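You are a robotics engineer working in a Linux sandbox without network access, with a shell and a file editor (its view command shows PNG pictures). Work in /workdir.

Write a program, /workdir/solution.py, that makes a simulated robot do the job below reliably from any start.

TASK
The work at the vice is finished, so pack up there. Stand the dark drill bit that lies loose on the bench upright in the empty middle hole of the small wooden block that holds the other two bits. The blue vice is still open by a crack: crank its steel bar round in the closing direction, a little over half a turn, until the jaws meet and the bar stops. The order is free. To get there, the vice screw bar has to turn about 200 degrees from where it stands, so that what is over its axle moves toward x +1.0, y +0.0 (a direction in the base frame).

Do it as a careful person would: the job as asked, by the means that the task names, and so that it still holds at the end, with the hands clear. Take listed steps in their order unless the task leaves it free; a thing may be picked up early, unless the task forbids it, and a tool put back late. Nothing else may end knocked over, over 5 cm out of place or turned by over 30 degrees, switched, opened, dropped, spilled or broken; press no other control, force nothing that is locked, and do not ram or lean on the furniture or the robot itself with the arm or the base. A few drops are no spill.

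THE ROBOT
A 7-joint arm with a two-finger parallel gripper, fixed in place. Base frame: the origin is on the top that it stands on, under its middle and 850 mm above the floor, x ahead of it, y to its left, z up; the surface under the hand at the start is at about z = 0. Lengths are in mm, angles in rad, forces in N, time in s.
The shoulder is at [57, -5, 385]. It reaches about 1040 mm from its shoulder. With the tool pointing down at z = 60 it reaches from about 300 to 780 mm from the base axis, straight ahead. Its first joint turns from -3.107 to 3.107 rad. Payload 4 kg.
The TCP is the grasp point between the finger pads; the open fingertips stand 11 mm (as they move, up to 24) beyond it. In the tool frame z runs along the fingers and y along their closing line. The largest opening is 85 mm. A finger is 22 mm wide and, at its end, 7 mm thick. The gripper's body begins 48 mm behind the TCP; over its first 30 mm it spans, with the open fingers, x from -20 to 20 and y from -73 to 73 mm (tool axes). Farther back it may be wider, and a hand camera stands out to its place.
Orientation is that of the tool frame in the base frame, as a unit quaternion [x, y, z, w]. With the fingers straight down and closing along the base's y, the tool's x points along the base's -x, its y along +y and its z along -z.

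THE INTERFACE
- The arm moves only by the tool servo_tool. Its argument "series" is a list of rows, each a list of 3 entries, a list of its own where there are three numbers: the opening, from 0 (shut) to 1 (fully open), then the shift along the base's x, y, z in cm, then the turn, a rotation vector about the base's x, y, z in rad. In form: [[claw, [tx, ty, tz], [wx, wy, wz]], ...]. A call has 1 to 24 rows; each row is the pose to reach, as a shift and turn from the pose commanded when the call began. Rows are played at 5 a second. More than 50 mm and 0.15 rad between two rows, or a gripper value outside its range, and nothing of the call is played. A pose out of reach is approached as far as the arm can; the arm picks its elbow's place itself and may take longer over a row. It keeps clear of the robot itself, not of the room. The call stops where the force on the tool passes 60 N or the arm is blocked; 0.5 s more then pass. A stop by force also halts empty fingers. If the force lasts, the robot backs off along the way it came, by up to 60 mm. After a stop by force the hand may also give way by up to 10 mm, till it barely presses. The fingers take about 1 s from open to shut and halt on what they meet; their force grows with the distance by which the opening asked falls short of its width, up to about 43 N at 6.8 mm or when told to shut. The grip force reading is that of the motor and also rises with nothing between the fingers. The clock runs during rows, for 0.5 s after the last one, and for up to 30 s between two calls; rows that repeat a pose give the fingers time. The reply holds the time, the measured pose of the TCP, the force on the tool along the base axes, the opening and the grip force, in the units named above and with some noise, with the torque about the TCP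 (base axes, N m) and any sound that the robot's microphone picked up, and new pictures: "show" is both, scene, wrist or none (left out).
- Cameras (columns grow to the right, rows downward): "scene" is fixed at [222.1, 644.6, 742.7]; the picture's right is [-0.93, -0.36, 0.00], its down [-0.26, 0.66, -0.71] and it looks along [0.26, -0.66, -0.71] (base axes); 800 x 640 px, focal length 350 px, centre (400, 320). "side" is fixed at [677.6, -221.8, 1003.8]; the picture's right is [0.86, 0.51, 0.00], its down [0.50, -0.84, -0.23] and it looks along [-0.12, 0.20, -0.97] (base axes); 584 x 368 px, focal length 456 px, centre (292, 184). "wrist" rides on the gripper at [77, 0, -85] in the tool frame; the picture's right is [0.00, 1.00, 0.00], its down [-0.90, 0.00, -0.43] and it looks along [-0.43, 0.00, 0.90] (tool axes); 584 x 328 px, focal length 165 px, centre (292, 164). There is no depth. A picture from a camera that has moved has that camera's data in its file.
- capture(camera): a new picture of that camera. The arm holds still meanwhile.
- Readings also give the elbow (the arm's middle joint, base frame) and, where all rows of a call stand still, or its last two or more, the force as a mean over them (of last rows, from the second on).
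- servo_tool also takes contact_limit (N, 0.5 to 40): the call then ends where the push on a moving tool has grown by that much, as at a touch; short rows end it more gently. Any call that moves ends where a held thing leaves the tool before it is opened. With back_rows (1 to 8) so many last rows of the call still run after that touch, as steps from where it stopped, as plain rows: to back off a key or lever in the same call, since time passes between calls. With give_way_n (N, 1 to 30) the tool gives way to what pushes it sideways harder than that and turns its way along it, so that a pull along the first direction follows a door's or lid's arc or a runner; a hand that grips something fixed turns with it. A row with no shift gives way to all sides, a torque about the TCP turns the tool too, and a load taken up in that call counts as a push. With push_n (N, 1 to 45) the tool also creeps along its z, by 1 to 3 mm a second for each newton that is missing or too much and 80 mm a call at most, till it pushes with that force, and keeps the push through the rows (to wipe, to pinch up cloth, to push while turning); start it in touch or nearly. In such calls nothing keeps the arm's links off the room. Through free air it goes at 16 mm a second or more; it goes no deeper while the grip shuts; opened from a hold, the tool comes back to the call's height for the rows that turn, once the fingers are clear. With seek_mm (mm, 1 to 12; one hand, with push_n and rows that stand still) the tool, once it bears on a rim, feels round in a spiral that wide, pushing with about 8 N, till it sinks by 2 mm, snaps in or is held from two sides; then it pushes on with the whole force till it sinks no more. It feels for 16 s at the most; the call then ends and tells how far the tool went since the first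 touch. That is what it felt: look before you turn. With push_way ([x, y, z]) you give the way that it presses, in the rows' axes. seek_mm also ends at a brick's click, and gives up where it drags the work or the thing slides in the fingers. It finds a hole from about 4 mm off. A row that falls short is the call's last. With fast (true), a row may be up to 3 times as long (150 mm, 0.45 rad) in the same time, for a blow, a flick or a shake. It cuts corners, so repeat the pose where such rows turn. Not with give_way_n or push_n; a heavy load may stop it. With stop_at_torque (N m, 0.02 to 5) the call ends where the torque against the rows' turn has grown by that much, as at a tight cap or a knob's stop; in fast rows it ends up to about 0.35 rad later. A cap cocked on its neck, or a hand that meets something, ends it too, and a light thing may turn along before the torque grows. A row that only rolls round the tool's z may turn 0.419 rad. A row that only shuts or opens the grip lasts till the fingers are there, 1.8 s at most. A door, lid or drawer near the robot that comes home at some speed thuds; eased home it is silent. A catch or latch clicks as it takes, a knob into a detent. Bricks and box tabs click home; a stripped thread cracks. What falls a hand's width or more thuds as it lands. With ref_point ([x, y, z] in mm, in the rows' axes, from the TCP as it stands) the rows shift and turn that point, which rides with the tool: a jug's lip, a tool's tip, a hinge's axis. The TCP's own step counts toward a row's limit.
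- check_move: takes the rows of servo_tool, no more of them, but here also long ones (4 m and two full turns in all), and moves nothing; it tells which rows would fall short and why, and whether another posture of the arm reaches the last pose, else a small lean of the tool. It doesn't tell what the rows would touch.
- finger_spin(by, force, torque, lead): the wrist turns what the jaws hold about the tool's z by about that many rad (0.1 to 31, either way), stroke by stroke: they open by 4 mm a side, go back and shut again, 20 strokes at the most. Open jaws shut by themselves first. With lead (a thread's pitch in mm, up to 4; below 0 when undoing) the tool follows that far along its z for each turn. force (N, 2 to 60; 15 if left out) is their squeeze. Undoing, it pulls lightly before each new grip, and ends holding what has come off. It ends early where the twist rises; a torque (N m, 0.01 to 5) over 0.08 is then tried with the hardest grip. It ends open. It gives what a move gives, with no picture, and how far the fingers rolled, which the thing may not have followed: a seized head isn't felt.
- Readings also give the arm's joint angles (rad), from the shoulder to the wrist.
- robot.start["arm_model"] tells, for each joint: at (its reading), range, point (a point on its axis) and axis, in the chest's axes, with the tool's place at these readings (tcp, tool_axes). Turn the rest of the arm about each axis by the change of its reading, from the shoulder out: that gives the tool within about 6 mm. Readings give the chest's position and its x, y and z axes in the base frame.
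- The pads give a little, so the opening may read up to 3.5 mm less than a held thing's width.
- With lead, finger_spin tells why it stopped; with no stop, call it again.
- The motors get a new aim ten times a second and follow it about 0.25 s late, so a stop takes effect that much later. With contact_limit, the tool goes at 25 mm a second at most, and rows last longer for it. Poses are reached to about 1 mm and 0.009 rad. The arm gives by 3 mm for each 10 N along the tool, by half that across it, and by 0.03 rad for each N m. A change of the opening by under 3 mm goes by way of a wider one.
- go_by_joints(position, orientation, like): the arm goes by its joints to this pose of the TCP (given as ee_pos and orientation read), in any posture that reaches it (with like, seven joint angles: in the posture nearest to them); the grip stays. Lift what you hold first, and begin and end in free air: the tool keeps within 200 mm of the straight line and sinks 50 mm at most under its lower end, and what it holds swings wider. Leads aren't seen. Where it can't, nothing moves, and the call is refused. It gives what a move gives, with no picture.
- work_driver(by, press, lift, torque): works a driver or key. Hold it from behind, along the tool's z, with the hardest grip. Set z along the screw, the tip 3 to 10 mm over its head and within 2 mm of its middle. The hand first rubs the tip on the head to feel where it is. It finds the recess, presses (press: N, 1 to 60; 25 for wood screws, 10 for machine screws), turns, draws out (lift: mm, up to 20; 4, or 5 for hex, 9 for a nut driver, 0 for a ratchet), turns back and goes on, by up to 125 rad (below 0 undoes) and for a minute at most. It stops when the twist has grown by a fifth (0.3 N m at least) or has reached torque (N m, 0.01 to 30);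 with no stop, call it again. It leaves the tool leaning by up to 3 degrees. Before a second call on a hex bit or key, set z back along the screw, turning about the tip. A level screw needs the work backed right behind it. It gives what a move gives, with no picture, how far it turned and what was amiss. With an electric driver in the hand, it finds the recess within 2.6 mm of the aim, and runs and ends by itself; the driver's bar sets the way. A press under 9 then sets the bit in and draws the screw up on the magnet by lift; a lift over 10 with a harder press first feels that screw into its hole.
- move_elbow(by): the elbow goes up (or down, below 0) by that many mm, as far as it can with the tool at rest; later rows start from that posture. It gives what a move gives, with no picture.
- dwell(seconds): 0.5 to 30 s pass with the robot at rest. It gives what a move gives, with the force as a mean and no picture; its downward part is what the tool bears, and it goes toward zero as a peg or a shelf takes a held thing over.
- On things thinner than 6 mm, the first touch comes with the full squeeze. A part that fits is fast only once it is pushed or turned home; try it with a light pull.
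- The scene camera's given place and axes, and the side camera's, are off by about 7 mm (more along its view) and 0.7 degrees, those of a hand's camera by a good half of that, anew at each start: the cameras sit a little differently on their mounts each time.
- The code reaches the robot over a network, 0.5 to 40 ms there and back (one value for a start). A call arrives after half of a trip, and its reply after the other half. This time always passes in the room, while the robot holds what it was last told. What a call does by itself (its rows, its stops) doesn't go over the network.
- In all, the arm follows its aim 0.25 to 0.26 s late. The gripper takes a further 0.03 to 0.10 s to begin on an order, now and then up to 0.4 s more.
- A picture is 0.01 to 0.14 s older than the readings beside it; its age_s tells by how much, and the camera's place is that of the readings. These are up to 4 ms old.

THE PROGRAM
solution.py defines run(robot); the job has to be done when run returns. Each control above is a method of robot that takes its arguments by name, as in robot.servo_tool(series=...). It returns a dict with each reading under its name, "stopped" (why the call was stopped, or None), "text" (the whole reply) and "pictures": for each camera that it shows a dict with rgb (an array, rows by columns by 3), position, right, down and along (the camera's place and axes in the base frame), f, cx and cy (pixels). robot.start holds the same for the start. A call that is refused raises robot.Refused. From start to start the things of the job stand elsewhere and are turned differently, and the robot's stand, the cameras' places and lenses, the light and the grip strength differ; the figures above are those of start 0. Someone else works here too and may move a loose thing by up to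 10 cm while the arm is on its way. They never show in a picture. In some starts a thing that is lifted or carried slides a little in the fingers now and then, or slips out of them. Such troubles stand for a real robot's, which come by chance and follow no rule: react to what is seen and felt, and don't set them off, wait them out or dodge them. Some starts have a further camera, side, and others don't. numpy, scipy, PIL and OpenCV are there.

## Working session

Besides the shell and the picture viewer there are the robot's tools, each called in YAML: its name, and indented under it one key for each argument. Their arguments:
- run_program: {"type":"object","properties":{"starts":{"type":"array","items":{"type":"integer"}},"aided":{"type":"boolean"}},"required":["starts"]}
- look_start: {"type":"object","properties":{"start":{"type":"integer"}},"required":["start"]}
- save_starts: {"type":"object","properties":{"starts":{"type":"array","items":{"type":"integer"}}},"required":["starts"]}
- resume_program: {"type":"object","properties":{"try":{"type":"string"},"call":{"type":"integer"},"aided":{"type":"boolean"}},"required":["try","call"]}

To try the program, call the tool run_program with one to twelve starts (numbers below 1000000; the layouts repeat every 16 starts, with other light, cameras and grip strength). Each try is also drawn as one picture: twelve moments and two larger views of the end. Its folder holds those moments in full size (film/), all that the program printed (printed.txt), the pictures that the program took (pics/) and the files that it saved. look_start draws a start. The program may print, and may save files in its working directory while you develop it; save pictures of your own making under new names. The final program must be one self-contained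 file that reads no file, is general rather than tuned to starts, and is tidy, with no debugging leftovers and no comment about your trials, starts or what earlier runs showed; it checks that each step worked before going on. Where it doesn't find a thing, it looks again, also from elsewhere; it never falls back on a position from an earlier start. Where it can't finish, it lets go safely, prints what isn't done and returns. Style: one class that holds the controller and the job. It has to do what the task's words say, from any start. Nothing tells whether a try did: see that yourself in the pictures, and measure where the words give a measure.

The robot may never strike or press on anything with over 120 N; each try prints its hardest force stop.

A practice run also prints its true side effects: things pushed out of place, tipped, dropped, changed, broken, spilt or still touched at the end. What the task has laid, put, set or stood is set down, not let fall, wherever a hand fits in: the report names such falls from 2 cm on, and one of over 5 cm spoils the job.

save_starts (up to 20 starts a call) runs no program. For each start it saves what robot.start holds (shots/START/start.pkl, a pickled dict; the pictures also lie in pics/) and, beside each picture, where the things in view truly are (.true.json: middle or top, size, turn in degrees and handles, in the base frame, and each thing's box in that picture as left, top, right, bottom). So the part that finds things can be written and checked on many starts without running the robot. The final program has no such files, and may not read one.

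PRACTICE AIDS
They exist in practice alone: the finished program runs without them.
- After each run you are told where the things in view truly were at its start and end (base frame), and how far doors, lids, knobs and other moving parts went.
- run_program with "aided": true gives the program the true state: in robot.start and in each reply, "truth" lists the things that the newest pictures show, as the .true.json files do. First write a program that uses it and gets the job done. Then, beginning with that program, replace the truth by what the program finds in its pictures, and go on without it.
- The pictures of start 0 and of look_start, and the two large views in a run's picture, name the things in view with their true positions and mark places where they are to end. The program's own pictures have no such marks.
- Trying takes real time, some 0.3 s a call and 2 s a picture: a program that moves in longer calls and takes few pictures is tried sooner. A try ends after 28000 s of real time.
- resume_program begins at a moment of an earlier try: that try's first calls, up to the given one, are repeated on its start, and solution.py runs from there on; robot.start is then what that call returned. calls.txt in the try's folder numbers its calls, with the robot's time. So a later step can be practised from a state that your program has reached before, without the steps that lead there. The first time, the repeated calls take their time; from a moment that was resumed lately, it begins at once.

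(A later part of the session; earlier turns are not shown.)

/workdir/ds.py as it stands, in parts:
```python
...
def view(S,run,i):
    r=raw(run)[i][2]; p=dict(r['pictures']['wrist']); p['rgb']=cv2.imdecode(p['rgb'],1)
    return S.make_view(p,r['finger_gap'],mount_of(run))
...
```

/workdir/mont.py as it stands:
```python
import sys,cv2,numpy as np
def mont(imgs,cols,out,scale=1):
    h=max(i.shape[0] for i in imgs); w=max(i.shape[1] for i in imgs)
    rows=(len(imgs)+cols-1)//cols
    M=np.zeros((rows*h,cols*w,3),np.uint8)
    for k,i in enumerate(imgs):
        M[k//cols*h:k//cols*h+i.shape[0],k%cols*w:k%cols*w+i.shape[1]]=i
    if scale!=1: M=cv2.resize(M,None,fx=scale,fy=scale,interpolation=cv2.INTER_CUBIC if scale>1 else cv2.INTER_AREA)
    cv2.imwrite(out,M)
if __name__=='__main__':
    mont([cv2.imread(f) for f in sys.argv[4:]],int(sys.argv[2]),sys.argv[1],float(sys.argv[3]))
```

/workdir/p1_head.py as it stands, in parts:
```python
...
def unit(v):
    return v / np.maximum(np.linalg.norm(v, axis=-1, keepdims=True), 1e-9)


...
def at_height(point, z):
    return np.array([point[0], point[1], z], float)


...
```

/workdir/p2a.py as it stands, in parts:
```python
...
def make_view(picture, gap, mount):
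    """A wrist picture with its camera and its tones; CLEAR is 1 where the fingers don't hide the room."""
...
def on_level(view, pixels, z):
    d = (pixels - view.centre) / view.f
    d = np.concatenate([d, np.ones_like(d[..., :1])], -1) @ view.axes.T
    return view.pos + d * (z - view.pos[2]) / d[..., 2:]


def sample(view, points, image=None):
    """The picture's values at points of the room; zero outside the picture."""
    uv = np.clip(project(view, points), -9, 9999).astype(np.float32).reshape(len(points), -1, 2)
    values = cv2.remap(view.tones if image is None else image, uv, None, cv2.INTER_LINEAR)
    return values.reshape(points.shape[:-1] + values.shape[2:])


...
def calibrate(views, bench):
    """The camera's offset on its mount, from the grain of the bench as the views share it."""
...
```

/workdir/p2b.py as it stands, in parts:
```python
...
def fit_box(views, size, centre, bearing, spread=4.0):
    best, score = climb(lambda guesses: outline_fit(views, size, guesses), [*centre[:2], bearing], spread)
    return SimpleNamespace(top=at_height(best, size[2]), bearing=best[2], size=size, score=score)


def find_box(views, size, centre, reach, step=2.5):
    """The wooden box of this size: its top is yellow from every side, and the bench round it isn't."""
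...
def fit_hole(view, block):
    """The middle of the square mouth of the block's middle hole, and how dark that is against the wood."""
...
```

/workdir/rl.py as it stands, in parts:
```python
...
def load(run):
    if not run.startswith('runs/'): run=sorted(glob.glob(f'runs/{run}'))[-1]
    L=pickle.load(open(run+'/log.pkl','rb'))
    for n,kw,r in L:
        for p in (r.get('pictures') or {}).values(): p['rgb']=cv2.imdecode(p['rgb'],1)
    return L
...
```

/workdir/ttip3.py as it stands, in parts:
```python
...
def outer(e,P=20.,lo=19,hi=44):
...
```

run_program:
  starts: [78,79,80,81,82,83,84,85,86,87,88,89]
  aided: false

```text
start 78: the program ran to its end; ended at 299 s after 248 calls; force stops 0; side effects: none; picture: runs/028_start78/film.png
truly, at the start (base frame, mm): medium drill bit middle [601.0, -28.0, 3.0], turned 180.0 degrees; bit block slot top [475.0, -353.0, 7.0], turned 155.0 degrees; vice screw bar middle [780.0, 198.0, 46.0], turned to 200.0 degrees (shut 0.0, open 200.0); thick drill bit middle [437.0, -335.0, 61.0], turned 155.0 degrees; drill bit block middle [475.0, -353.0, 15.0], turned 155.0 degrees; cardboard box lid middle [215.0, -248.0, 76.0], turned -175.0 degrees; marked pine block middle [450.0, -140.0, 18.0], turned -176.0 degrees; white rag middle [436.0, -551.0, 22.0], its own corners [[548.0, -547.0, 3.0], [453.0, -629.0, 4.0], [314.0, -619.0, 3.0], [401.0, -438.0, 3.0]], 31% lying open; wire wheel middle [650.0, -280.0, 25.0], turned 180.0 degrees; sealed battery middle [197.0, -492.0, 48.0], turned -179.0 degrees; eye bolt middle [735.0, -265.0, 4.0], turned -75.0 degrees; rusty steel plate middle [710.0, -160.0, 6.0], turned 175.0 degrees; coach bolt middle [770.0, -350.0, 12.0], turned -20.0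 degrees; polystyrene block middle [502.0, -704.0, 67.0], turned -157.0 degrees; mower battery middle [167.0, -625.0, 79.0], turned -179.0 degrees
truly, at the end (base frame, mm): medium drill bit middle [475.0, -352.0, 55.0], turned -13.0 degrees; bit block slot top [475.0, -352.0, 7.0], turned 155.0 degrees; vice screw bar middle [780.0, 195.0, 46.0], turned to -0.0 degrees (shut 0.0, open 200.0); thick drill bit middle [437.0, -335.0, 61.0], turned 155.0 degrees; thin drill bit middle [514.0, -370.0, 49.0], turned 155.0 degrees; marked pine block middle [450.0, -140.0, 18.0], turned -176.0 degrees; drill bit block middle [475.0, -352.0, 15.0], turned 155.0 degrees; cardboard box lid middle [215.0, -248.0, 76.0], turned -175.0 degrees; wire wheel middle [650.0, -280.0, 25.0], turned 180.0 degrees; rusty steel plate middle [710.0, -160.0, 6.0], turned 175.0 degrees; eye bolt middle [735.0, -265.0, 4.0], turned -75.0 degrees; timber batten middle [470.0, 50.0, 20.0], turned -178.0 degrees; white rag middle [436.0, -551.0, 22.0], its own corners [[548.0, -547.0, 3.0], [453.0, -629.0, 4.0], [314.0, -619.0, 3.0], [401.0, -438.0, 3.0]], 31% lying open; coach bolt middle [770.0, -350.0, 12.0], turned -20.0 degrees; sealed battery middle [197.0, -492.0, 48.0], turned -179.0 degrees; drill chuck middle [40.0, -254.0, 36.0], turned to 0.0 degrees (shut 0.0, open 360.0)
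truly, parts that move: vice screw bar turns from 0 (shut) to 200 (open) degrees: 200 at the start, -0 to 200 on the way, -0 at the end; vice jaw slides from 0 (shut) to 80 (open) mm: 3.3 at the start, 0 to 3.3 on the way, -0 at the end; drill chuck turns from 0 (shut) to 360 (open) degrees: 0 at the start, 0 to 0 on the way, 0 at the end
The vice is shut.
The bit stands in its hole.

start 79: the program ran to its end; ended at 281 s after 237 calls; force stops 0; side effects: none; picture: runs/028_start79/film.png
truly, at the start (base frame, mm): medium drill bit middle [651.0, -28.0, 3.0], turned 180.0 degrees; bit block slot top [592.0, -340.0, 7.0], turned 19.0 degrees; vice screw bar middle [830.0, 198.0, 46.0], turned to 200.0 degrees (shut 0.0, open 200.0); marked pine block middle [500.0, -140.0, 18.0], turned -176.0 degrees; thick drill bit middle [631.0, -326.0, 61.0], turned 19.0 degrees; timber batten middle [520.0, 50.0, 20.0], turned -178.0 degrees; drill bit block middle [592.0, -340.0, 15.0], turned 19.0 degrees; cardboard box lid middle [265.0, -248.0, 76.0], turned -175.0 degrees; wire wheel middle [700.0, -280.0, 25.0], turned 180.0 degrees; rusty steel plate middle [760.0, -160.0, 6.0], turned 175.0 degrees; eye bolt middle [785.0, -265.0, 4.0], turned -75.0 degrees
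truly, at the end (base frame, mm): medium drill bit middle [591.0, -341.0, 55.0], turned 172.0 degrees; bit block slot top [591.0, -341.0, 7.0], turned 19.0 degrees; vice screw bar middle [830.0, 195.0, 46.0], turned to 0.0 degrees (shut 0.0, open 200.0); thick drill bit middle [631.0, -327.0, 61.0], turned 19.0 degrees; thin drill bit middle [551.0, -354.0, 49.0], turned 19.0 degrees; marked pine block middle [500.0, -140.0, 18.0], turned -176.0 degrees; drill bit block middle [591.0, -341.0, 15.0], turned 19.0 degrees; wire wheel middle [700.0, -280.0, 25.0], turned 180.0 degrees; rusty steel plate middle [760.0, -160.0, 6.0], turned 175.0 degrees; eye bolt middle [785.0, -265.0, 4.0], turned -75.0 degrees; cardboard box lid middle [265.0, -248.0, 76.0], turned -175.0 degrees; timber batten middle [520.0, 50.0, 20.0], turned -178.0 degrees; coach bolt middle [820.0, -350.0, 12.0], turned -20.0 degrees; white rag middle [486.0, -551.0, 22.0], its own corners [[598.0, -547.0, 3.0], [503.0, -629.0, 4.0], [364.0, -619.0, 3.0], [451.0, -438.0, 3.0]], 31% lying open; bolt middle [890.0, -260.0, 9.0], turned -152.0 degrees; sealed battery middle [247.0, -492.0, 48.0], turned -179.0 degrees
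truly, parts that move: vice screw bar turns from 0 (shut) to 200 (open) degrees: 200 at the start, 0 to 200 on the way, 0 at the end; vice jaw slides from 0 (shut) to 80 (open) mm: 3.3 at the start, 0 to 3.3 on the way, 0 at the end; drill chuck turns from 0 (shut) to 360 (open) degrees: 0 at the start, 0 to 0 on the way, 0 at the end
The vice is shut.
The bit stands in its hole.

start 80: the program ran to its end; ended at 262 s after 223 calls; force stops 0; side effects: none; picture: runs/028_start80/film.png
truly, at the start (base frame, mm): medium drill bit middle [651.0, -28.0, 3.0], turned 180.0 degrees; bit block slot top [574.0, -346.0, 7.0], turned 117.0 degrees; vice screw bar middle [830.0, 198.0, 46.0], turned to 200.0 degrees (shut 0.0, open 200.0); thick drill bit middle [555.0, -309.0, 61.0], turned 117.0 degrees; marked pine block middle [500.0, -140.0, 18.0], turned -176.0 degrees; drill bit block middle [574.0, -346.0, 15.0], turned 117.0 degrees; thin drill bit middle [593.0, -384.0, 49.0], turned 117.0 degrees; wire wheel middle [700.0, -280.0, 25.0], turned 180.0 degrees; timber batten middle [520.0, 50.0, 20.0], turned -178.0 degrees; rusty steel plate middle [760.0, -160.0, 6.0], turned 175.0 degrees; cardboard box lid middle [265.0, -248.0, 76.0], turned -175.0 degrees; eye bolt middle [785.0, -265.0, 4.0], turned -75.0 degrees; coach bolt middle [820.0, -350.0, 12.0], turned -20.0 degrees; bolt middle [890.0, -260.0, 9.0], turned -152.0 degrees
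truly, at the end (base frame, mm): medium drill bit middle [573.0, -346.0, 55.0], turned 160.0 degrees; bit block slot top [574.0, -346.0, 7.0], turned 117.0 degrees; vice screw bar middle [830.0, 195.0, 46.0], turned to -0.0 degrees (shut 0.0, open 200.0); thick drill bit middle [555.0, -309.0, 61.0], turned 117.0 degrees; marked pine block middle [500.0, -140.0, 18.0], turned -176.0 degrees; thin drill bit middle [593.0, -384.0, 49.0], turned 117.0 degrees; drill bit block middle [574.0, -346.0, 15.0], turned 117.0 degrees; wire wheel middle [700.0, -280.0, 25.0], turned 180.0 degrees; cardboard box lid middle [265.0, -248.0, 76.0], turned -175.0 degrees; rusty steel plate middle [760.0, -160.0, 6.0], turned 175.0 degrees; eye bolt middle [785.0, -265.0, 4.0], turned -75.0 degrees; timber batten middle [520.0, 50.0, 20.0], turned -178.0 degrees; coach bolt middle [820.0, -350.0, 12.0], turned -20.0 degrees; white rag middle [486.0, -551.0, 22.0], its own corners [[598.0, -547.0, 3.0], [503.0, -629.0, 4.0], [364.0, -619.0, 3.0], [451.0, -438.0, 3.0]], 31% lying open; bolt middle [890.0, -260.0, 9.0], turned -152.0 degrees; sealed battery middle [247.0, -492.0, 48.0], turned -179.0 degrees
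truly, parts that move: vice screw bar turns from 0 (shut) to 200 (open) degrees: 200 at the start, -0 to 200 on the way, -0 at the end; vice jaw slides from 0 (shut) to 80 (open) mm: 3.3 at the start, 0 to 3.3 on the way, -0 at the end; drill chuck turns from 0 (shut) to 360 (open) degrees: 0 at the start, 0 to 0 on the way, 0 at the end
The vice is shut.
The bit stands in its hole.

start 81: the program ran to its end; ended at 299 s after 245 calls; force stops 0; side effects: none; picture: runs/028_start81/film.png
truly, at the start (base frame, mm): medium drill bit middle [651.0, -28.0, 3.0], turned 180.0 degrees; bit block slot top [533.0, -261.0, 7.0], turned 141.0 degrees; vice screw bar middle [830.0, 198.0, 46.0], turned to 200.0 degrees (shut 0.0, open 200.0); timber batten middle [520.0, 50.0, 20.0], turned -178.0 degrees; marked pine block middle [500.0, -140.0, 18.0], turned -176.0 degrees; thick drill bit middle [500.0, -235.0, 61.0], turned 141.0 degrees; thin drill bit middle [566.0, -288.0, 49.0], turned 141.0 degrees; drill bit block middle [533.0, -261.0, 15.0], turned 141.0 degrees; cardboard box lid middle [265.0, -248.0, 76.0], turned -175.0 degrees
truly, at the end (base frame, mm): medium drill bit middle [533.0, -263.0, 55.0], turned 173.0 degrees; bit block slot top [533.0, -262.0, 7.0], turned 141.0 degrees; vice screw bar middle [830.0, 195.0, 46.0], turned to -0.0 degrees (shut 0.0, open 200.0); thick drill bit middle [500.0, -236.0, 61.0], turned 141.0 degrees; marked pine block middle [500.0, -140.0, 18.0], turned -176.0 degrees; thin drill bit middle [565.0, -289.0, 49.0], turned 141.0 degrees; drill bit block middle [533.0, -262.0, 15.0], turned 141.0 degrees; cardboard box lid middle [265.0, -248.0, 76.0], turned -175.0 degrees;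 timber batten middle [520.0, 50.0, 20.0], turned -178.0 degrees; wire wheel middle [700.0, -280.0, 25.0], turned 180.0 degrees; rusty steel plate middle [760.0, -160.0, 6.0], turned 175.0 degrees; eye bolt middle [785.0, -265.0, 4.0], turned -75.0 degrees; coach bolt middle [820.0, -350.0, 12.0], turned -20.0 degrees; white rag middle [486.0, -551.0, 22.0], its own corners [[598.0, -547.0, 3.0], [503.0, -629.0, 4.0], [364.0, -619.0, 3.0], [451.0, -438.0, 3.0]], 31% lying open; drill plug middle [92.0, -193.0, 21.0], turned 32.0 degrees; sealed battery middle [247.0, -492.0, 48.0], turned -179.0 degrees
truly, parts that move: vice screw bar turns from 0 (shut) to 200 (open) degrees: 200 at the start, -0 to 200 on the way, -0 at the end; vice jaw slides from 0 (shut) to 80 (open) mm: 3.3 at the start, 0 to 3.3 on the way, -0 at the end; drill chuck turns from 0 (shut) to 360 (open) degrees: 0 at the start, 0 to 0 on the way, 0 at the end
The vice is shut.
The bit stands in its hole.

start 82: the program ran to its end; ended at 290 s after 237 calls; force stops 0; side effects: none; picture: runs/028_start82/film.png
truly, at the start (base frame, mm): medium drill bit middle [651.0, -28.0, 3.0], turned 180.0 degrees; bit block slot top [689.0, -494.0, 7.0], turned 8.0 degrees; vice screw bar middle [830.0, 198.0, 46.0], turned to 200.0 degrees (shut 0.0, open 200.0); marked pine block middle [500.0, -140.0, 18.0], turned -176.0 degrees; cardboard box lid middle [265.0, -248.0, 76.0], turned -175.0 degrees; wire wheel middle [700.0, -280.0, 25.0], turned 180.0 degrees; timber batten middle [520.0, 50.0, 20.0], turned -178.0 degrees; thin drill bit middle [647.0, -500.0, 49.0], turned 8.0 degrees; rusty steel plate middle [760.0, -160.0, 6.0], turned 175.0 degrees;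 eye bolt middle [785.0, -265.0, 4.0], turned -75.0 degrees; thick drill bit middle [730.0, -488.0, 61.0], turned 8.0 degrees; white rag middle [486.0, -551.0, 22.0], its own corners [[598.0, -547.0, 3.0], [503.0, -629.0, 4.0], [364.0, -619.0, 3.0], [451.0, -438.0, 3.0]], 31% lying open; drill bit block middle [689.0, -494.0, 15.0], turned 8.0 degrees; sealed battery middle [247.0, -492.0, 48.0], turned -179.0 degrees; coach bolt middle [820.0, -350.0, 12.0], turned -20.0 degrees
truly, at the end (base frame, mm): medium drill bit middle [688.0, -492.0, 55.0], turned 41.0 degrees; bit block slot top [688.0, -493.0, 7.0], turned 8.0 degrees; vice screw bar middle [830.0, 195.0, 46.0], turned to -0.0 degrees (shut 0.0, open 200.0); thick drill bit middle [729.0, -487.0, 61.0], turned 8.0 degrees; thin drill bit middle [646.0, -498.0, 49.0], turned 8.0 degrees; drill bit block middle [688.0, -493.0, 15.0], turned 8.0 degrees; wire wheel middle [700.0, -280.0, 25.0], turned 180.0 degrees; coach bolt middle [820.0, -350.0, 12.0], turned -20.0 degrees; eye bolt middle [785.0, -265.0, 4.0], turned -75.0 degrees; white rag middle [486.0, -551.0, 22.0], its own corners [[598.0, -547.0, 3.0], [503.0, -629.0, 4.0], [364.0, -619.0, 3.0], [451.0, -438.0, 3.0]], 31% lying open; rusty steel plate middle [760.0, -160.0, 6.0], turned 175.0 degrees; bolt middle [890.0, -260.0, 9.0], turned -152.0 degrees; marked pine block middle [500.0, -140.0, 18.0], turned -176.0 degrees; polystyrene block middle [552.0, -704.0, 67.0], turned -157.0 degrees; cardboard box lid middle [265.0, -248.0, 76.0], turned -175.0 degrees
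truly, parts that move: vice screw bar turns from 0 (shut) to 200 (open) degrees: 200 at the start, -0 to 200 on the way, -0 at the end; vice jaw slides from 0 (shut) to 80 (open) mm: 3.3 at the start, 0 to 3.3 on the way, -0 at the end; drill chuck turns from 0 (shut) to 360 (open) degrees: 0 at the start, 0 to 0 on the way, 0 at the end
The vice is shut.
The bit stands in its hole.

start 83: the program ran to its end; ended at 314 s after 242 calls; force stops 0; side effects: none; picture: runs/028_start83/film.png
truly, at the start (base frame, mm): medium drill bit middle [601.0, -28.0, 3.0], turned 180.0 degrees; bit block slot top [467.0, -305.0, 7.0], turned -14.0 degrees; vice screw bar middle [780.0, 198.0, 46.0], turned to 200.0 degrees (shut 0.0, open 200.0); timber batten middle [470.0, 50.0, 20.0], turned -178.0 degrees; vice jaw middle [780.0, 124.0, 70.0], slid to 3.3 (shut 0.0, open 80.0); marked pine block middle [450.0, -140.0, 18.0], turned -176.0 degrees
truly, at the end (base frame, mm): medium drill bit middle [466.0, -304.0, 55.0], turned 19.0 degrees; bit block slot top [466.0, -305.0, 7.0], turned -14.0 degrees; vice screw bar middle [780.0, 195.0, 46.0], turned to -0.0 degrees (shut 0.0, open 200.0); thin drill bit middle [425.0, -295.0, 49.0], turned -14.0 degrees; thick drill bit middle [507.0, -315.0, 61.0], turned -14.0 degrees; marked pine block middle [450.0, -140.0, 18.0], turned -176.0 degrees; drill bit block middle [466.0, -305.0, 15.0], turned -14.0 degrees; cardboard box lid middle [215.0, -248.0, 76.0], turned -175.0 degrees; wire wheel middle [650.0, -280.0, 25.0], turned -180.0 degrees; timber batten middle [470.0, 50.0, 20.0], turned -178.0 degrees; rusty steel plate middle [710.0, -160.0, 6.0], turned 175.0 degrees; eye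 bolt middle [735.0, -265.0, 4.0], turned -75.0 degrees; white rag middle [436.0, -551.0, 22.0], its own corners [[548.0, -547.0, 3.0], [453.0, -629.0, 4.0], [314.0, -618.0, 3.0], [401.0, -438.0, 3.0]], 31% lying open; coach bolt middle [770.0, -350.0, 12.0], turned -20.0 degrees; sealed battery middle [197.0, -492.0, 48.0], turned -179.0 degrees; drill plug middle [42.0, -193.0, 21.0], turned 32.0 degrees
truly, parts that move: vice screw bar turns from 0 (shut) to 200 (open) degrees: 200 at the start, -0 to 200 on the way, -0 at the end; vice jaw slides from 0 (shut) to 80 (open) mm: 3.3 at the start, 0 to 3.3 on the way, -0 at the end; drill chuck turns from 0 (shut) to 360 (open) degrees: 0 at the start, 0 to 0 on the way, 0 at the end
The vice is shut.
The bit stands in its hole.

start 84: the program ran to its end; ended at 335 s after 288 calls; force stops 0; side effects: none; picture: runs/028_start84/film.png
truly, at the start (base frame, mm): medium drill bit middle [651.0, -28.0, 3.0], turned 180.0 degrees; bit block slot top [488.0, -264.0, 7.0], turned -164.0 degrees; vice screw bar middle [830.0, 198.0, 46.0], turned to 200.0 degrees (shut 0.0, open 200.0); timber batten middle [520.0, 50.0, 20.0], turned -178.0 degrees
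truly, at the end (base frame, mm): medium drill bit middle [488.0, -265.0, 55.0], turned -131.0 degrees; bit block slot top [488.0, -265.0, 7.0], turned -165.0 degrees; vice screw bar middle [830.0, 195.0, 46.0], turned to -0.0 degrees (shut 0.0, open 200.0); thick drill bit middle [448.0, -276.0, 61.0], turned -165.0 degrees; marked pine block middle [500.0, -140.0, 18.0], turned -176.0 degrees; thin drill bit middle [529.0, -254.0, 49.0], turned -164.0 degrees; drill bit block middle [488.0, -265.0, 15.0], turned -165.0 degrees; cardboard box lid middle [265.0, -248.0, 76.0], turned -175.0 degrees; timber batten middle [520.0, 50.0, 20.0], turned -178.0 degrees; wire wheel middle [700.0, -280.0, 25.0], turned 180.0 degrees; rusty steel plate middle [760.0, -160.0, 6.0], turned 175.0 degrees; drill plug middle [92.0, -193.0, 21.0], turned 32.0 degrees; eye bolt middle [785.0, -265.0, 4.0], turned -75.0 degrees; drill chuck middle [90.0, -254.0, 36.0], turned to 0.0 degrees (shut 0.0, open 360.0); sealed battery middle [247.0, -492.0, 48.0], turned -179.0 degrees; white rag middle [486.0, -551.0, 22.0], its own corners [[598.0, -547.0, 3.0], [503.0, -629.0, 4.0], [364.0, -619.0, 3.0], [451.0, -438.0, 3.0]], 31% lying open
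truly, parts that move: vice screw bar turns from 0 (shut) to 200 (open) degrees: 200 at the start, 0 to 200 on the way, -0 at the end; vice jaw slides from 0 (shut) to 80 (open) mm: 3.3 at the start, 0 to 3.3 on the way, 0 at the end; drill chuck turns from 0 (shut) to 360 (open) degrees: 0 at the start, 0 to 0 on the way, 0 at the end
Trying again: the bit isn't in the fingers.
The vice is shut.
The bit stands in its hole.

start 85: the program ran to its end; ended at 279 s after 230 calls; force stops 0; side effects: none; picture: runs/028_start85/film.png
truly, at the start (base frame, mm): medium drill bit middle [651.0, -28.0, 3.0], turned 180.0 degrees; bit block slot top [618.0, -313.0, 7.0], turned -115.0 degrees; vice screw bar middle [830.0, 198.0, 46.0], turned to 200.0 degrees (shut 0.0, open 200.0); timber batten middle [520.0, 50.0, 20.0], turned -178.0 degrees; marked pine block middle [500.0, -140.0, 18.0], turned -176.0 degrees
truly, at the end (base frame, mm): medium drill bit middle [618.0, -312.0, 55.0], turned 68.0 degrees; bit block slot top [618.0, -312.0, 7.0], turned -115.0 degrees; vice screw bar middle [830.0, 195.0, 46.0], turned to -0.0 degrees (shut 0.0, open 200.0); thick drill bit middle [600.0, -351.0, 61.0], turned -115.0 degrees; marked pine block middle [500.0, -140.0, 18.0], turned -176.0 degrees; drill bit block middle [618.0, -312.0, 15.0], turned -115.0 degrees; wire wheel middle [700.0, -280.0, 25.0], turned -180.0 degrees; rusty steel plate middle [760.0, -160.0, 6.0], turned 175.0 degrees; eye bolt middle [785.0, -265.0, 4.0], turned -75.0 degrees; timber batten middle [520.0, 50.0, 20.0], turned -178.0 degrees; coach bolt middle [820.0, -350.0, 12.0], turned -20.0 degrees; cardboard box lid middle [265.0, -248.0, 76.0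], turned -175.0 degrees; bolt middle [890.0, -260.0, 9.0], turned -152.0 degrees; white rag middle [486.0, -551.0, 22.0], its own corners [[598.0, -547.0, 3.0], [503.0, -629.0, 4.0], [364.0, -618.0, 3.0], [451.0, -438.0, 3.0]], 31% lying open; vice jaw middle [830.0, 120.0, 70.0], slid to -0.0 (shut 0.0, open 80.0)
truly, parts that move: vice screw bar turns from 0 (shut) to 200 (open) degrees: 200 at the start, -0 to 200 on the way, -0 at the end; vice jaw slides from 0 (shut) to 80 (open) mm: 3.3 at the start, 0 to 3.3 on the way, -0 at the end; drill chuck turns from 0 (shut) to 360 (open) degrees: 0 at the start, 0 to 0 on the way, 0 at the end
The vice is shut.
The bit stands in its hole.

start 86: the program ran to its end; ended at 296 s after 227 calls; force stops 0; side effects: none; picture: runs/028_start86/film.png
truly, at the start (base frame, mm): medium drill bit middle [601.0, -28.0, 3.0], turned 180.0 degrees; bit block slot top [437.0, -287.0, 7.0], turned 157.0 degrees; vice screw bar middle [780.0, 198.0, 46.0], turned to 200.0 degrees (shut 0.0, open 200.0); marked pine block middle [450.0, -140.0, 18.0], turned -176.0 degrees; timber batten middle [470.0, 50.0, 20.0], turned -178.0 degrees; thick drill bit middle [398.0, -271.0, 61.0], turned 157.0 degrees; thin drill bit middle [476.0, -303.0, 49.0], turned 157.0 degrees; rusty steel plate middle [710.0, -160.0, 6.0], turned 175.0 degrees; drill bit block middle [437.0, -287.0, 15.0], turned 157.0 degrees; wire wheel middle [650.0, -280.0, 25.0], turned -180.0 degrees; vice jaw middle [780.0, 124.0, 70.0], slid to 3.3 (shut 0.0, open 80.0); eye bolt middle [735.0, -265.0, 4.0], turned -75.0 degrees; cardboard box lid middle [215.0, -248.0, 76.0], turned -175.0 degrees
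truly, at the end (base frame, mm): medium drill bit middle [437.0, -287.0, 55.0], turned -11.0 degrees; bit block slot top [437.0, -287.0, 7.0], turned 157.0 degrees; vice screw bar middle [780.0, 195.0, 46.0], turned to -0.0 degrees (shut 0.0, open 200.0); thick drill bit middle [398.0, -271.0, 61.0], turned 157.0 degrees; marked pine block middle [450.0, -140.0, 18.0], turned -176.0 degrees; thin drill bit middle [476.0, -303.0, 49.0], turned 157.0 degrees; drill bit block middle [437.0, -287.0, 15.0], turned 157.0 degrees; cardboard box lid middle [215.0, -248.0, 76.0], turned -175.0 degrees; timber batten middle [470.0, 50.0, 20.0], turned -178.0 degrees; wire wheel middle [650.0, -280.0, 25.0], turned -180.0 degrees; rusty steel plate middle [710.0, -160.0, 6.0], turned 175.0 degrees; eye bolt middle [735.0, -265.0, 4.0], turned -75.0 degrees; drill plug middle [42.0, -193.0, 21.0], turned 32.0 degrees; sealed battery middle [197.0, -492.0, 48.0], turned -179.0 degrees; drill chuck middle [40.0, -254.0, 36.0], turned to 0.0 degrees (shut 0.0, open 360.0); white rag middle [436.0, -551.0, 22.0], its own corners [[548.0, -547.0, 3.0], [453.0, -629.0, 4.0], [314.0, -618.0, 3.0], [401.0, -438.0, 3.0]], 31% lying open
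truly, parts that move: vice screw bar turns from 0 (shut) to 200 (open) degrees: 200 at the start, -0 to 200 on the way, -0 at the end; vice jaw slides from 0 (shut) to 80 (open) mm: 3.3 at the start, 0 to 3.3 on the way, 0 at the end; drill chuck turns from 0 (shut) to 360 (open) degrees: 0 at the start, 0 to 0 on the way, 0 at the end
The vice is shut.
The bit stands in its hole.

start 87: the program ran to its end; ended at 284 s after 226 calls; force stops 0; side effects: none; picture: runs/028_start87/film.png
truly, at the start (base frame, mm): medium drill bit middle [601.0, -28.0, 3.0], turned 180.0 degrees; bit block slot top [612.0, -453.0, 7.0], turned -120.0 degrees; vice screw bar middle [780.0, 198.0, 46.0], turned to 200.0 degrees (shut 0.0, open 200.0); marked pine block middle [450.0, -140.0, 18.0], turned -176.0 degrees; wire wheel middle [650.0, -280.0, 25.0], turned 180.0 degrees; rusty steel plate middle [710.0, -160.0, 6.0], turned 175.0 degrees; cardboard box lid middle [215.0, -248.0, 76.0], turned -175.0 degrees; thick drill bit middle [591.0, -490.0, 61.0], turned -120.0 degrees; eye bolt middle [735.0, -265.0, 4.0], turned -75.0 degrees; timber batten middle [470.0, 50.0, 20.0], turned -178.0 degrees; drill bit block middle [612.0, -453.0, 15.0], turned -120.0 degrees; coach bolt middle [770.0, -350.0, 12.0], turned -20.0 degrees
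truly, at the end (base frame, mm): medium drill bit middle [611.0, -453.0, 55.0], turned 63.0 degrees; bit block slot top [612.0, -452.0, 7.0], turned -119.0 degrees; vice screw bar middle [780.0, 195.0, 46.0], turned to 0.0 degrees (shut 0.0, open 200.0); thick drill bit middle [591.0, -489.0, 61.0], turned -119.0 degrees; drill bit block middle [612.0, -452.0, 15.0], turned -119.0 degrees; wire wheel middle [650.0, -280.0, 25.0], turned 180.0 degrees; coach bolt middle [770.0, -350.0, 12.0], turned -20.0 degrees; eye bolt middle [735.0, -265.0, 4.0], turned -75.0 degrees; rusty steel plate middle [710.0, -160.0, 6.0], turned 175.0 degrees; marked pine block middle [450.0, -140.0, 18.0], turned -176.0 degrees; white rag middle [436.0, -551.0, 22.0], its own corners [[548.0, -547.0, 3.0], [453.0, -629.0, 4.0], [314.0, -619.0, 3.0], [401.0, -438.0, 3.0]], 31% lying open; bolt middle [840.0, -260.0, 9.0], turned -152.0 degrees; polystyrene block middle [502.0, -704.0, 67.0], turned -157.0 degrees; cardboard box lid middle [215.0, -248.0, 76.0], turned -175.0 degrees; sealed battery middle [197.0, -492.0, 48.0], turned -179.0 degrees
truly, parts that move: vice screw bar turns from 0 (shut) to 200 (open) degrees: 200 at the start, -0 to 200 on the way, 0 at the end; vice jaw slides from 0 (shut) to 80 (open) mm: 3.3 at the start, 0 to 3.3 on the way, 0 at the end; drill chuck turns from 0 (shut) to 360 (open) degrees: 0 at the start, 0 to 0 on the way, 0 at the end
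The vice is shut.
The bit stands in its hole.

start 88: the program ran to its end; ended at 287 s after 235 calls; force stops 0; side effects: none; picture: runs/028_start88/film.png
truly, at the start (base frame, mm): medium drill bit middle [651.0, -28.0, 3.0], turned 180.0 degrees; bit block slot top [541.0, -292.0, 7.0], turned -170.0 degrees; vice screw bar middle [830.0, 198.0, 46.0], turned to 200.0 degrees (shut 0.0, open 200.0); timber batten middle [520.0, 50.0, 20.0], turned -178.0 degrees; marked pine block middle [500.0, -140.0, 18.0], turned -176.0 degrees
truly, at the end (base frame, mm): medium drill bit middle [542.0, -291.0, 55.0], turned 13.0 degrees; bit block slot top [542.0, -292.0, 7.0], turned -170.0 degrees; vice screw bar middle [830.0, 195.0, 46.0], turned to -0.0 degrees (shut 0.0, open 200.0); thick drill bit middle [501.0, -299.0, 61.0], turned -170.0 degrees; marked pine block middle [500.0, -140.0, 18.0], turned -176.0 degrees; thin drill bit middle [584.0, -285.0, 49.0], turned -170.0 degrees; drill bit block middle [542.0, -292.0, 15.0], turned -170.0 degrees; cardboard box lid middle [265.0, -248.0, 76.0], turned -175.0 degrees; wire wheel middle [700.0, -280.0, 25.0], turned 180.0 degrees; timber batten middle [520.0, 50.0, 20.0], turned -178.0 degrees; rusty steel plate middle [760.0, -160.0, 6.0], turned 175.0 degrees; eye bolt middle [785.0, -265.0, 4.0], turned -75.0 degrees; coach bolt middle [820.0, -350.0, 12.0], turned -20.0 degrees; white rag middle [486.0, -551.0, 22.0], its own corners [[598.0, -547.0, 3.0], [503.0, -629.0, 4.0], [364.0, -619.0, 3.0], [451.0, -438.0, 3.0]], 31% lying open; sealed battery middle [247.0, -492.0, 48.0], turned -179.0 degrees; bolt middle [890.0, -260.0, 9.0], turned -152.0 degrees
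truly, parts that move: vice screw bar turns from 0 (shut) to 200 (open) degrees: 200 at the start, -0 to 200 on the way, -0 at the end; vice jaw slides from 0 (shut) to 80 (open) mm: 3.3 at the start, 0 to 3.3 on the way, -0 at the end; drill chuck turns from 0 (shut) to 360 (open) degrees: 0 at the start, 0 to 0 on the way, 0 at the end
The vice is shut.
The bit stands in its hole.

start 89: the program ran to its end; ended at 302 s after 237 calls; force stops 0; side effects: none; picture: runs/028_start89/film.png
truly, at the start (base frame, mm): medium drill bit middle [601.0, -28.0, 3.0], turned 180.0 degrees; bit block slot top [445.0, -325.0, 7.0], turned 163.0 degrees; vice screw bar middle [780.0, 198.0, 46.0], turned to 200.0 degrees (shut 0.0, open 200.0); timber batten middle [470.0, 50.0, 20.0], turned -178.0 degrees; vice jaw middle [780.0, 124.0, 70.0], slid to 3.3 (shut 0.0, open 80.0); marked pine block middle [450.0, -140.0, 18.0], turned -176.0 degrees; rusty steel plate middle [710.0, -160.0, 6.0], turned 175.0 degrees; wire wheel middle [650.0, -280.0, 25.0], turned -180.0 degrees; eye bolt middle [735.0, -265.0, 4.0], turned -75.0 degrees; thick drill bit middle [405.0, -313.0, 61.0], turned 163.0 degrees
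truly, at the end (base frame, mm): medium drill bit middle [447.0, -324.0, 55.0], turned -15.0 degrees; bit block slot top [447.0, -324.0, 7.0], turned 163.0 degrees; vice screw bar middle [780.0, 195.0, 46.0], turned to -0.0 degrees (shut 0.0, open 200.0); thick drill bit middle [406.0, -312.0, 61.0], turned 163.0 degrees; marked pine block middle [450.0, -140.0, 18.0], turned -176.0 degrees; thin drill bit middle [487.0, -336.0, 49.0], turned 163.0 degrees; drill bit block middle [447.0, -324.0, 15.0], turned 163.0 degrees; cardboard box lid middle [215.0, -248.0, 76.0], turned -175.0 degrees; wire wheel middle [650.0, -280.0, 25.0], turned -180.0 degrees; timber batten middle [470.0, 50.0, 20.0], turned -178.0 degrees; rusty steel plate middle [710.0, -160.0, 6.0], turned 175.0 degrees; eye bolt middle [735.0, -265.0, 4.0], turned -75.0 degrees; white rag middle [436.0, -551.0, 22.0], its own corners [[548.0, -547.0, 3.0], [453.0, -629.0, 4.0], [314.0, -618.0, 3.0], [401.0, -438.0, 3.0]], 31% lying open; sealed battery middle [197.0, -492.0, 48.0], turned -179.0 degrees; drill plug middle [42.0, -193.0, 21.0], turned 32.0 degrees; drill chuck middle [40.0, -254.0, 36.0], turned to 0.0 degrees (shut 0.0, open 360.0)
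truly, parts that move: vice screw bar turns from 0 (shut) to 200 (open) degrees: 200 at the start, -0 to 200 on the way, -0 at the end; vice jaw slides from 0 (shut) to 80 (open) mm: 3.3 at the start, 0 to 3.3 on the way, -0 at the end; drill chuck turns from 0 (shut) to 360 (open) degrees: 0 at the start, 0 to 0 on the way, 0 at the end; cream charger black clamp lever turns from 0 (shut) to 28 (open) degrees: -0 at the start, -0 to -0 on the way, -0 at the end
The vice is shut.
The bit stands in its hole.
```

```bash
cd /workdir && cat > lastpics.py <<'E'
import glob,json,cv2,numpy as np,sys
from mont import mont
num=lambda f:int(f.split('/')[-1].split('_')[0])
ims=[]
for R in sorted(glob.glob('runs/028_*')):
    fs=sorted(glob.glob(R+'/pics/*_wrist.png'),key=num)
    im=cv2.imread(fs[-3])[85:215,232:352]
    im=cv2.resize((255*(im/255.)**.7).astype('u1'),None,fx=2.2,fy=2.2,interpolation=cv2.INTER_CUBIC)
    cv2.putText(im,R[-2:]+' #'+str(num(fs[-3])),(2,14),0,.5,(255,255,0),1); ims.append(im)
mont(ims,6,'v/last028.png')
E
python3 lastpics.py; cat track.py; ls runs/028_start84/pics/*.png | tr '\n' ' ' | sed 's#runs/028_start84/pics/##g'; grep -n -i -E "held|left" runs/028_start84/calls.txt | head; sed -n 165,185p runs/028_start84/calls.txt | cut -c1-200
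```

```text
import json,glob,sys,numpy as np,keep_025 as S
from PIL import Image
R=f'runs/{sys.argv[1]}/pics/'
fs=sorted(glob.glob(R+'*_wrist.png'),key=lambda f:int(f.split('/')[-1].split('_')[0]))[1:]
num=lambda f:int(f.split('/')[-1].split('_')[0])
def pic(f):
    d=json.load(open(f[:-3]+'json')); d['rgb']=np.array(Image.open(f).convert('RGB')); return d
m=S.calibrate([S.make_view(pic(f),85,np.zeros(6)) for f in fs[:9]],S.BENCH)
vs=[(num(f),S.make_view(pic(f),16,m)) for f in fs[21:]]
for i,(n,v) in enumerate(vs[:-3]):
    trio=[w for _,w in vs[i:i+3]]; nx=vs[i+3][0]
    if nx-vs[i+2][0]>9 and all(190<w.pos[2]<275 for w in trio):
        c=np.mean([w.pos for w in trio],0); r=S.find_rods(trio,S.BIT,S.at_height(c,10),140.,count=3)
        if r: print(n,vs[i+2][0],'next',nx,r[0].centre.round(),'bearing',round(S.bearing_of(r[0].axis)),'pitch',round(S.pitch_of(r[0].axis)),round(r[0].score,2))
000_scene.png 000_side.png 000_wrist.png 005_wrist.png 007_wrist.png 009_wrist.png 012_wrist.png 014_wrist.png 017_wrist.png 020_wrist.png 023_wrist.png 025_wrist.png 030_wrist.png 036_wrist.png 041_wrist.png 047_wrist.png 054_wrist.png 058_wrist.png 093_wrist.png 097_wrist.png 101_wrist.png 129_wrist.png 135_wrist.png 139_wrist.png 147_wrist.png 153_wrist.png 157_wrist.png 161_wrist.png 167_wrist.png 171_wrist.png 175_wrist.png 194_wrist.png 200_wrist.png 205_wrist.png 209_wrist.png 214_wrist.png 218_wrist.png 222_wrist.png 226_wrist.png 232_wrist.png 236_wrist.png 240_wrist.png 260_wrist.png 265_wrist.png 271_wrist.png 275_wrist.png 280_wrist.png 284_wrist.png 288_wrist.png 303_wrist.png 305_wrist.png 317_wrist.png 322_wrist.png 165 202.4 s check_move
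166 202.4 s check_move
167 205.0 s servo_tool
168 205.7 s servo_tool
169 206.8 s servo_tool
170 209.6 s go_by_joints
171 209.6 s check_move
172 211.7 s servo_tool
173 212.4 s servo_tool
174 213.8 s servo_tool
175 216.2 s go_by_joints
176 216.2 s check_move
177 219.3 s servo_tool
178 220.0 s servo_tool
179 220.1 s check_move
180 220.1 s check_move
181 221.6 s servo_tool
182 222.3 s servo_tool
183 222.5 s check_move
184 222.6 s check_move
185 224.3 s servo_tool
```

View /workdir/v/last028.png

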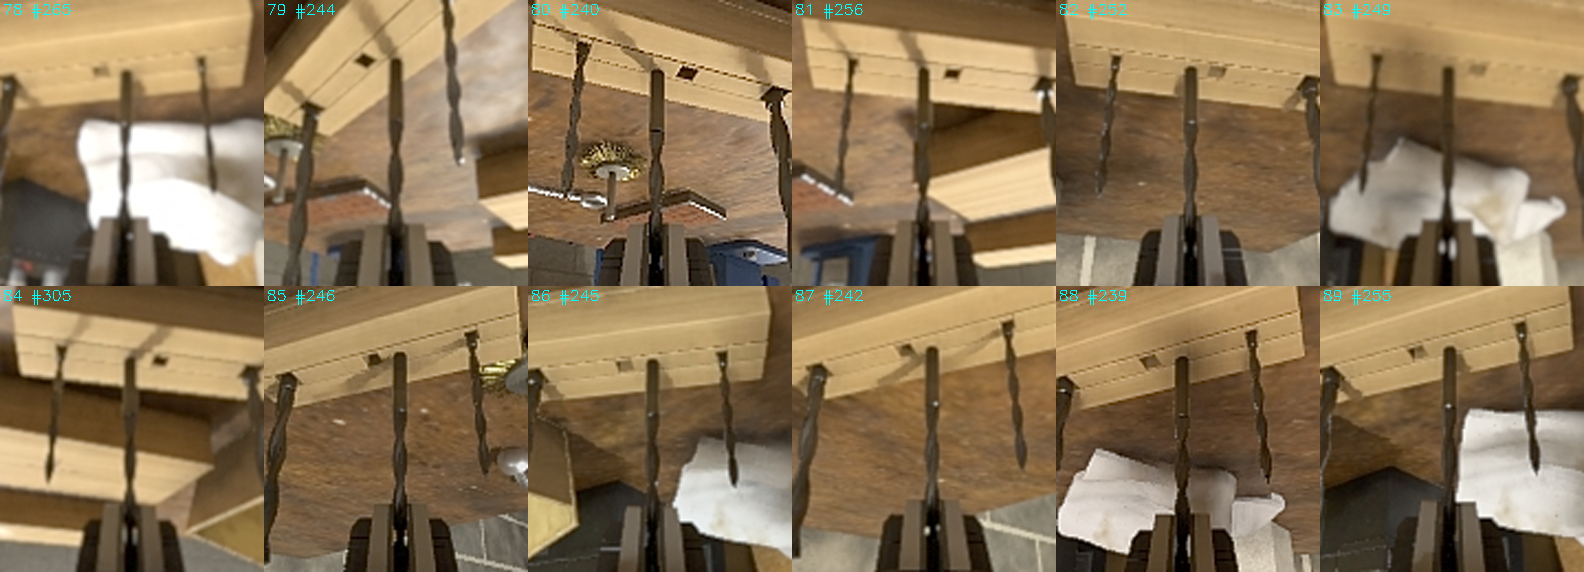

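View /workdir/runs/028_start84/film.png

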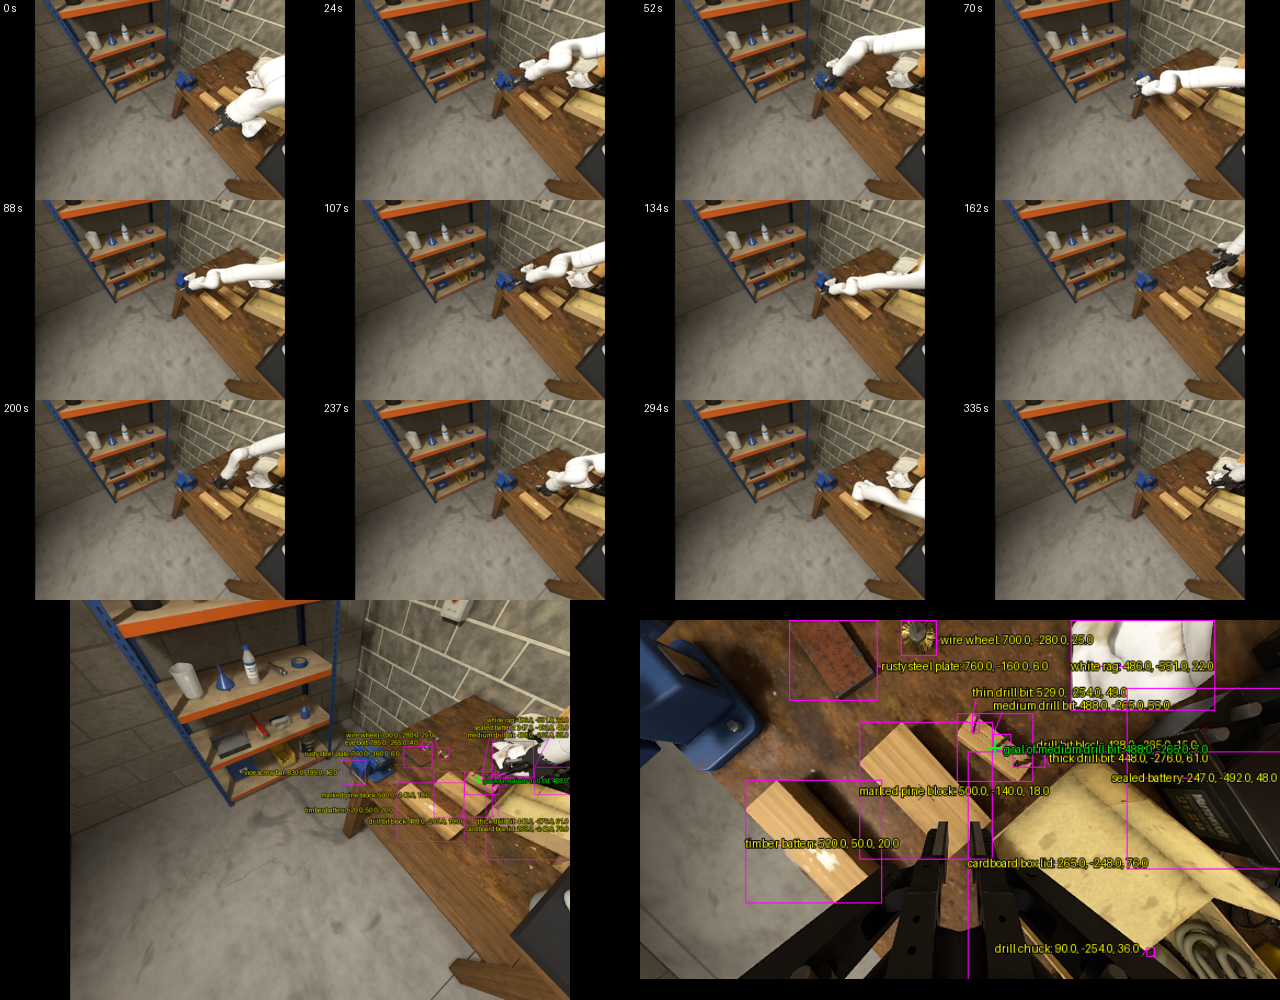

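```bash
cd /workdir && python3 track.py 028_start84; cat > margin.py <<'E'
import glob,json,sys,numpy as np,keep_028 as S
from PIL import Image
num=lambda f:int(f.split('/')[-1].split('_')[0])
def pic(f):
    d=json.load(open(f[:-3]+'json')); d['rgb']=np.array(Image.open(f).convert('RGB')); return d
for R in [r for k in sys.argv[1:] for r in sorted(glob.glob(f'runs/{k}_*'))]:
    fs=sorted(glob.glob(R+'/pics/*_wrist.png'),key=num)[1:]
    m=S.calibrate([S.make_view(pic(f),85,np.zeros(6)) for f in fs[:9]],S.BENCH)
    end=[S.make_view(pic(f),16,m) for f in fs[-2:]]
    c=S.at_height(np.mean([S.on_level(v,np.array([292.,135.]),30.) for v in end],0),30.)
    b=S.find_box(end,S.BLOCK,c,160.)
    out=[]
    for f in fs[-7:-2]:
        p=pic(f)
        if p['position'][2]<190 and p['along'][2]>-0.99:
            v=S.make_view(p,6,m); bb=S.fit_box([v],S.BLOCK,b.top,b.bearing)
            out.append(f"#{num(f)} box {bb.score:.2f} hole {S.fit_hole(v,bb)[1]:.2f}")
    def stripe(view):
        away=S.unit(S.at_height(b.top-view.pos,0.)); st=b.top+np.outer(np.linspace(7,15,7),away)
        cuts=S.sample(view,st[:,None]+np.outer([-7,-2,-1,0,1,2,7.],np.cross(S.UP,away)))[...,S.GREY]
        return np.median(cuts[:,[0,-1]].max(1)-cuts[:,1:-1].min(1))
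    print(R[5:],f'end {b.score:.2f} filled',[round(float(stripe(v)),2) for v in end],out,flush=True)
E
python3 margin.py 028 025
```

```text
167 175 next 194 [651. -29.   2.] bearing 91 pitch 1 0.84
232 240 next 260 [651. -33.   1.] bearing 92 pitch 2 0.84
280 288 next 303 [ 540. -102.   35.] bearing 94 pitch -4 0.8
028_start78 end 0.25 filled [0.75, 0.89] ['#263 box 0.21 hole 0.56', '#265 box 0.19 hole 0.46']
028_start79 end 0.29 filled [1.13, 1.16] ['#242 box 0.20 hole 1.12', '#244 box 0.17 hole 1.08']
028_start80 end 0.34 filled [1.61, 1.35] ['#238 box 0.17 hole 1.76', '#240 box 0.16 hole 1.71']
028_start81 end 0.30 filled [1.13, 1.04] ['#238 box 0.27 hole 1.05', '#240 box 0.26 hole 1.01', '#256 box 0.26 hole 1.05']
028_start82 end 0.28 filled [1.12, 1.06] ['#250 box 0.24 hole 0.78', '#252 box 0.22 hole 0.59']
028_start83 end 0.24 filled [0.94, 0.83] ['#247 box 0.19 hole 0.50', '#249 box 0.18 hole 0.36']
028_start84 end 0.28 filled [1.0, 1.15] ['#303 box 0.27 hole 0.90', '#305 box 0.27 hole 0.86']
028_start85 end 0.29 filled [1.3, 1.19] ['#243 box 0.17 hole 1.17', '#246 box 0.17 hole 0.87']
028_start86 end 0.29 filled [1.19, 1.3] ['#243 box 0.22 hole 0.83', '#245 box 0.20 hole 0.72']
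028_start87 end 0.29 filled [1.05, 1.19] ['#240 box 0.19 hole 0.89', '#242 box 0.17 hole 0.74']
028_start88 end 0.34 filled [1.32, 1.25] ['#237 box 0.21 hole 0.94', '#239 box 0.20 hole 0.93']
028_start89 end 0.30 filled [1.31, 1.23] ['#253 box 0.24 hole 0.91', '#255 box 0.22 hole 0.77']
025_start66 end 0.27 filled [1.11, 1.13] ['#237 box 0.23 hole 0.71', '#239 box 0.21 hole 0.53']
025_start67 end 0.32 filled [1.37, 1.48] ['#244 box 0.19 hole 1.58', '#246 box 0.18 hole 1.72']
025_start68 end 0.31 filled [1.46, 1.16] ['#241 box 0.30 hole 1.32', '#243 box 0.30 hole 1.32']
025_start69 end 0.28 filled [1.28, 1.12] ['#243 box 0.17 hole 1.07', '#245 box 0.16 hole 0.86']
025_start70 end 0.29 filled [1.14, 1.23] ['#246 box 0.22 hole 0.87', '#248 box 0.21 hole 0.71']
025_start71 end 0.29 filled [1.22, 1.22] ['#246 box 0.19 hole 0.97', '#248 box 0.17 hole 0.98']
025_start72 end 0.32 filled [1.17, 1.21] ['#241 box 0.20 hole 0.74', '#243 box 0.19 hole 0.72']
025_start73 end 0.29 filled [1.24, 1.18] ['#1120 box 0.22 hole 0.73', '#1122 box 0.21 hole 0.67']
025_start74 end 0.28 filled [1.43, 1.29] ['#240 box 0.14 hole 1.12', '#242 box 0.14 hole 0.82']
025_start75 end 0.24 filled [0.87, 0.77] ['#423 box 0.16 hole 0.83', '#425 box 0.16 hole 0.61']
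025_start76 end 0.28 filled [1.2, 1.07] ['#716 box 0.17 hole 1.06', '#719 box 0.16 hole 1.05']
025_start77 end 0.33 filled [1.44, 1.16] ['#242 box 0.20 hole 1.01', '#244 box 0.19 hole 0.69', '#260 box 0.19 hole 0.66']
```

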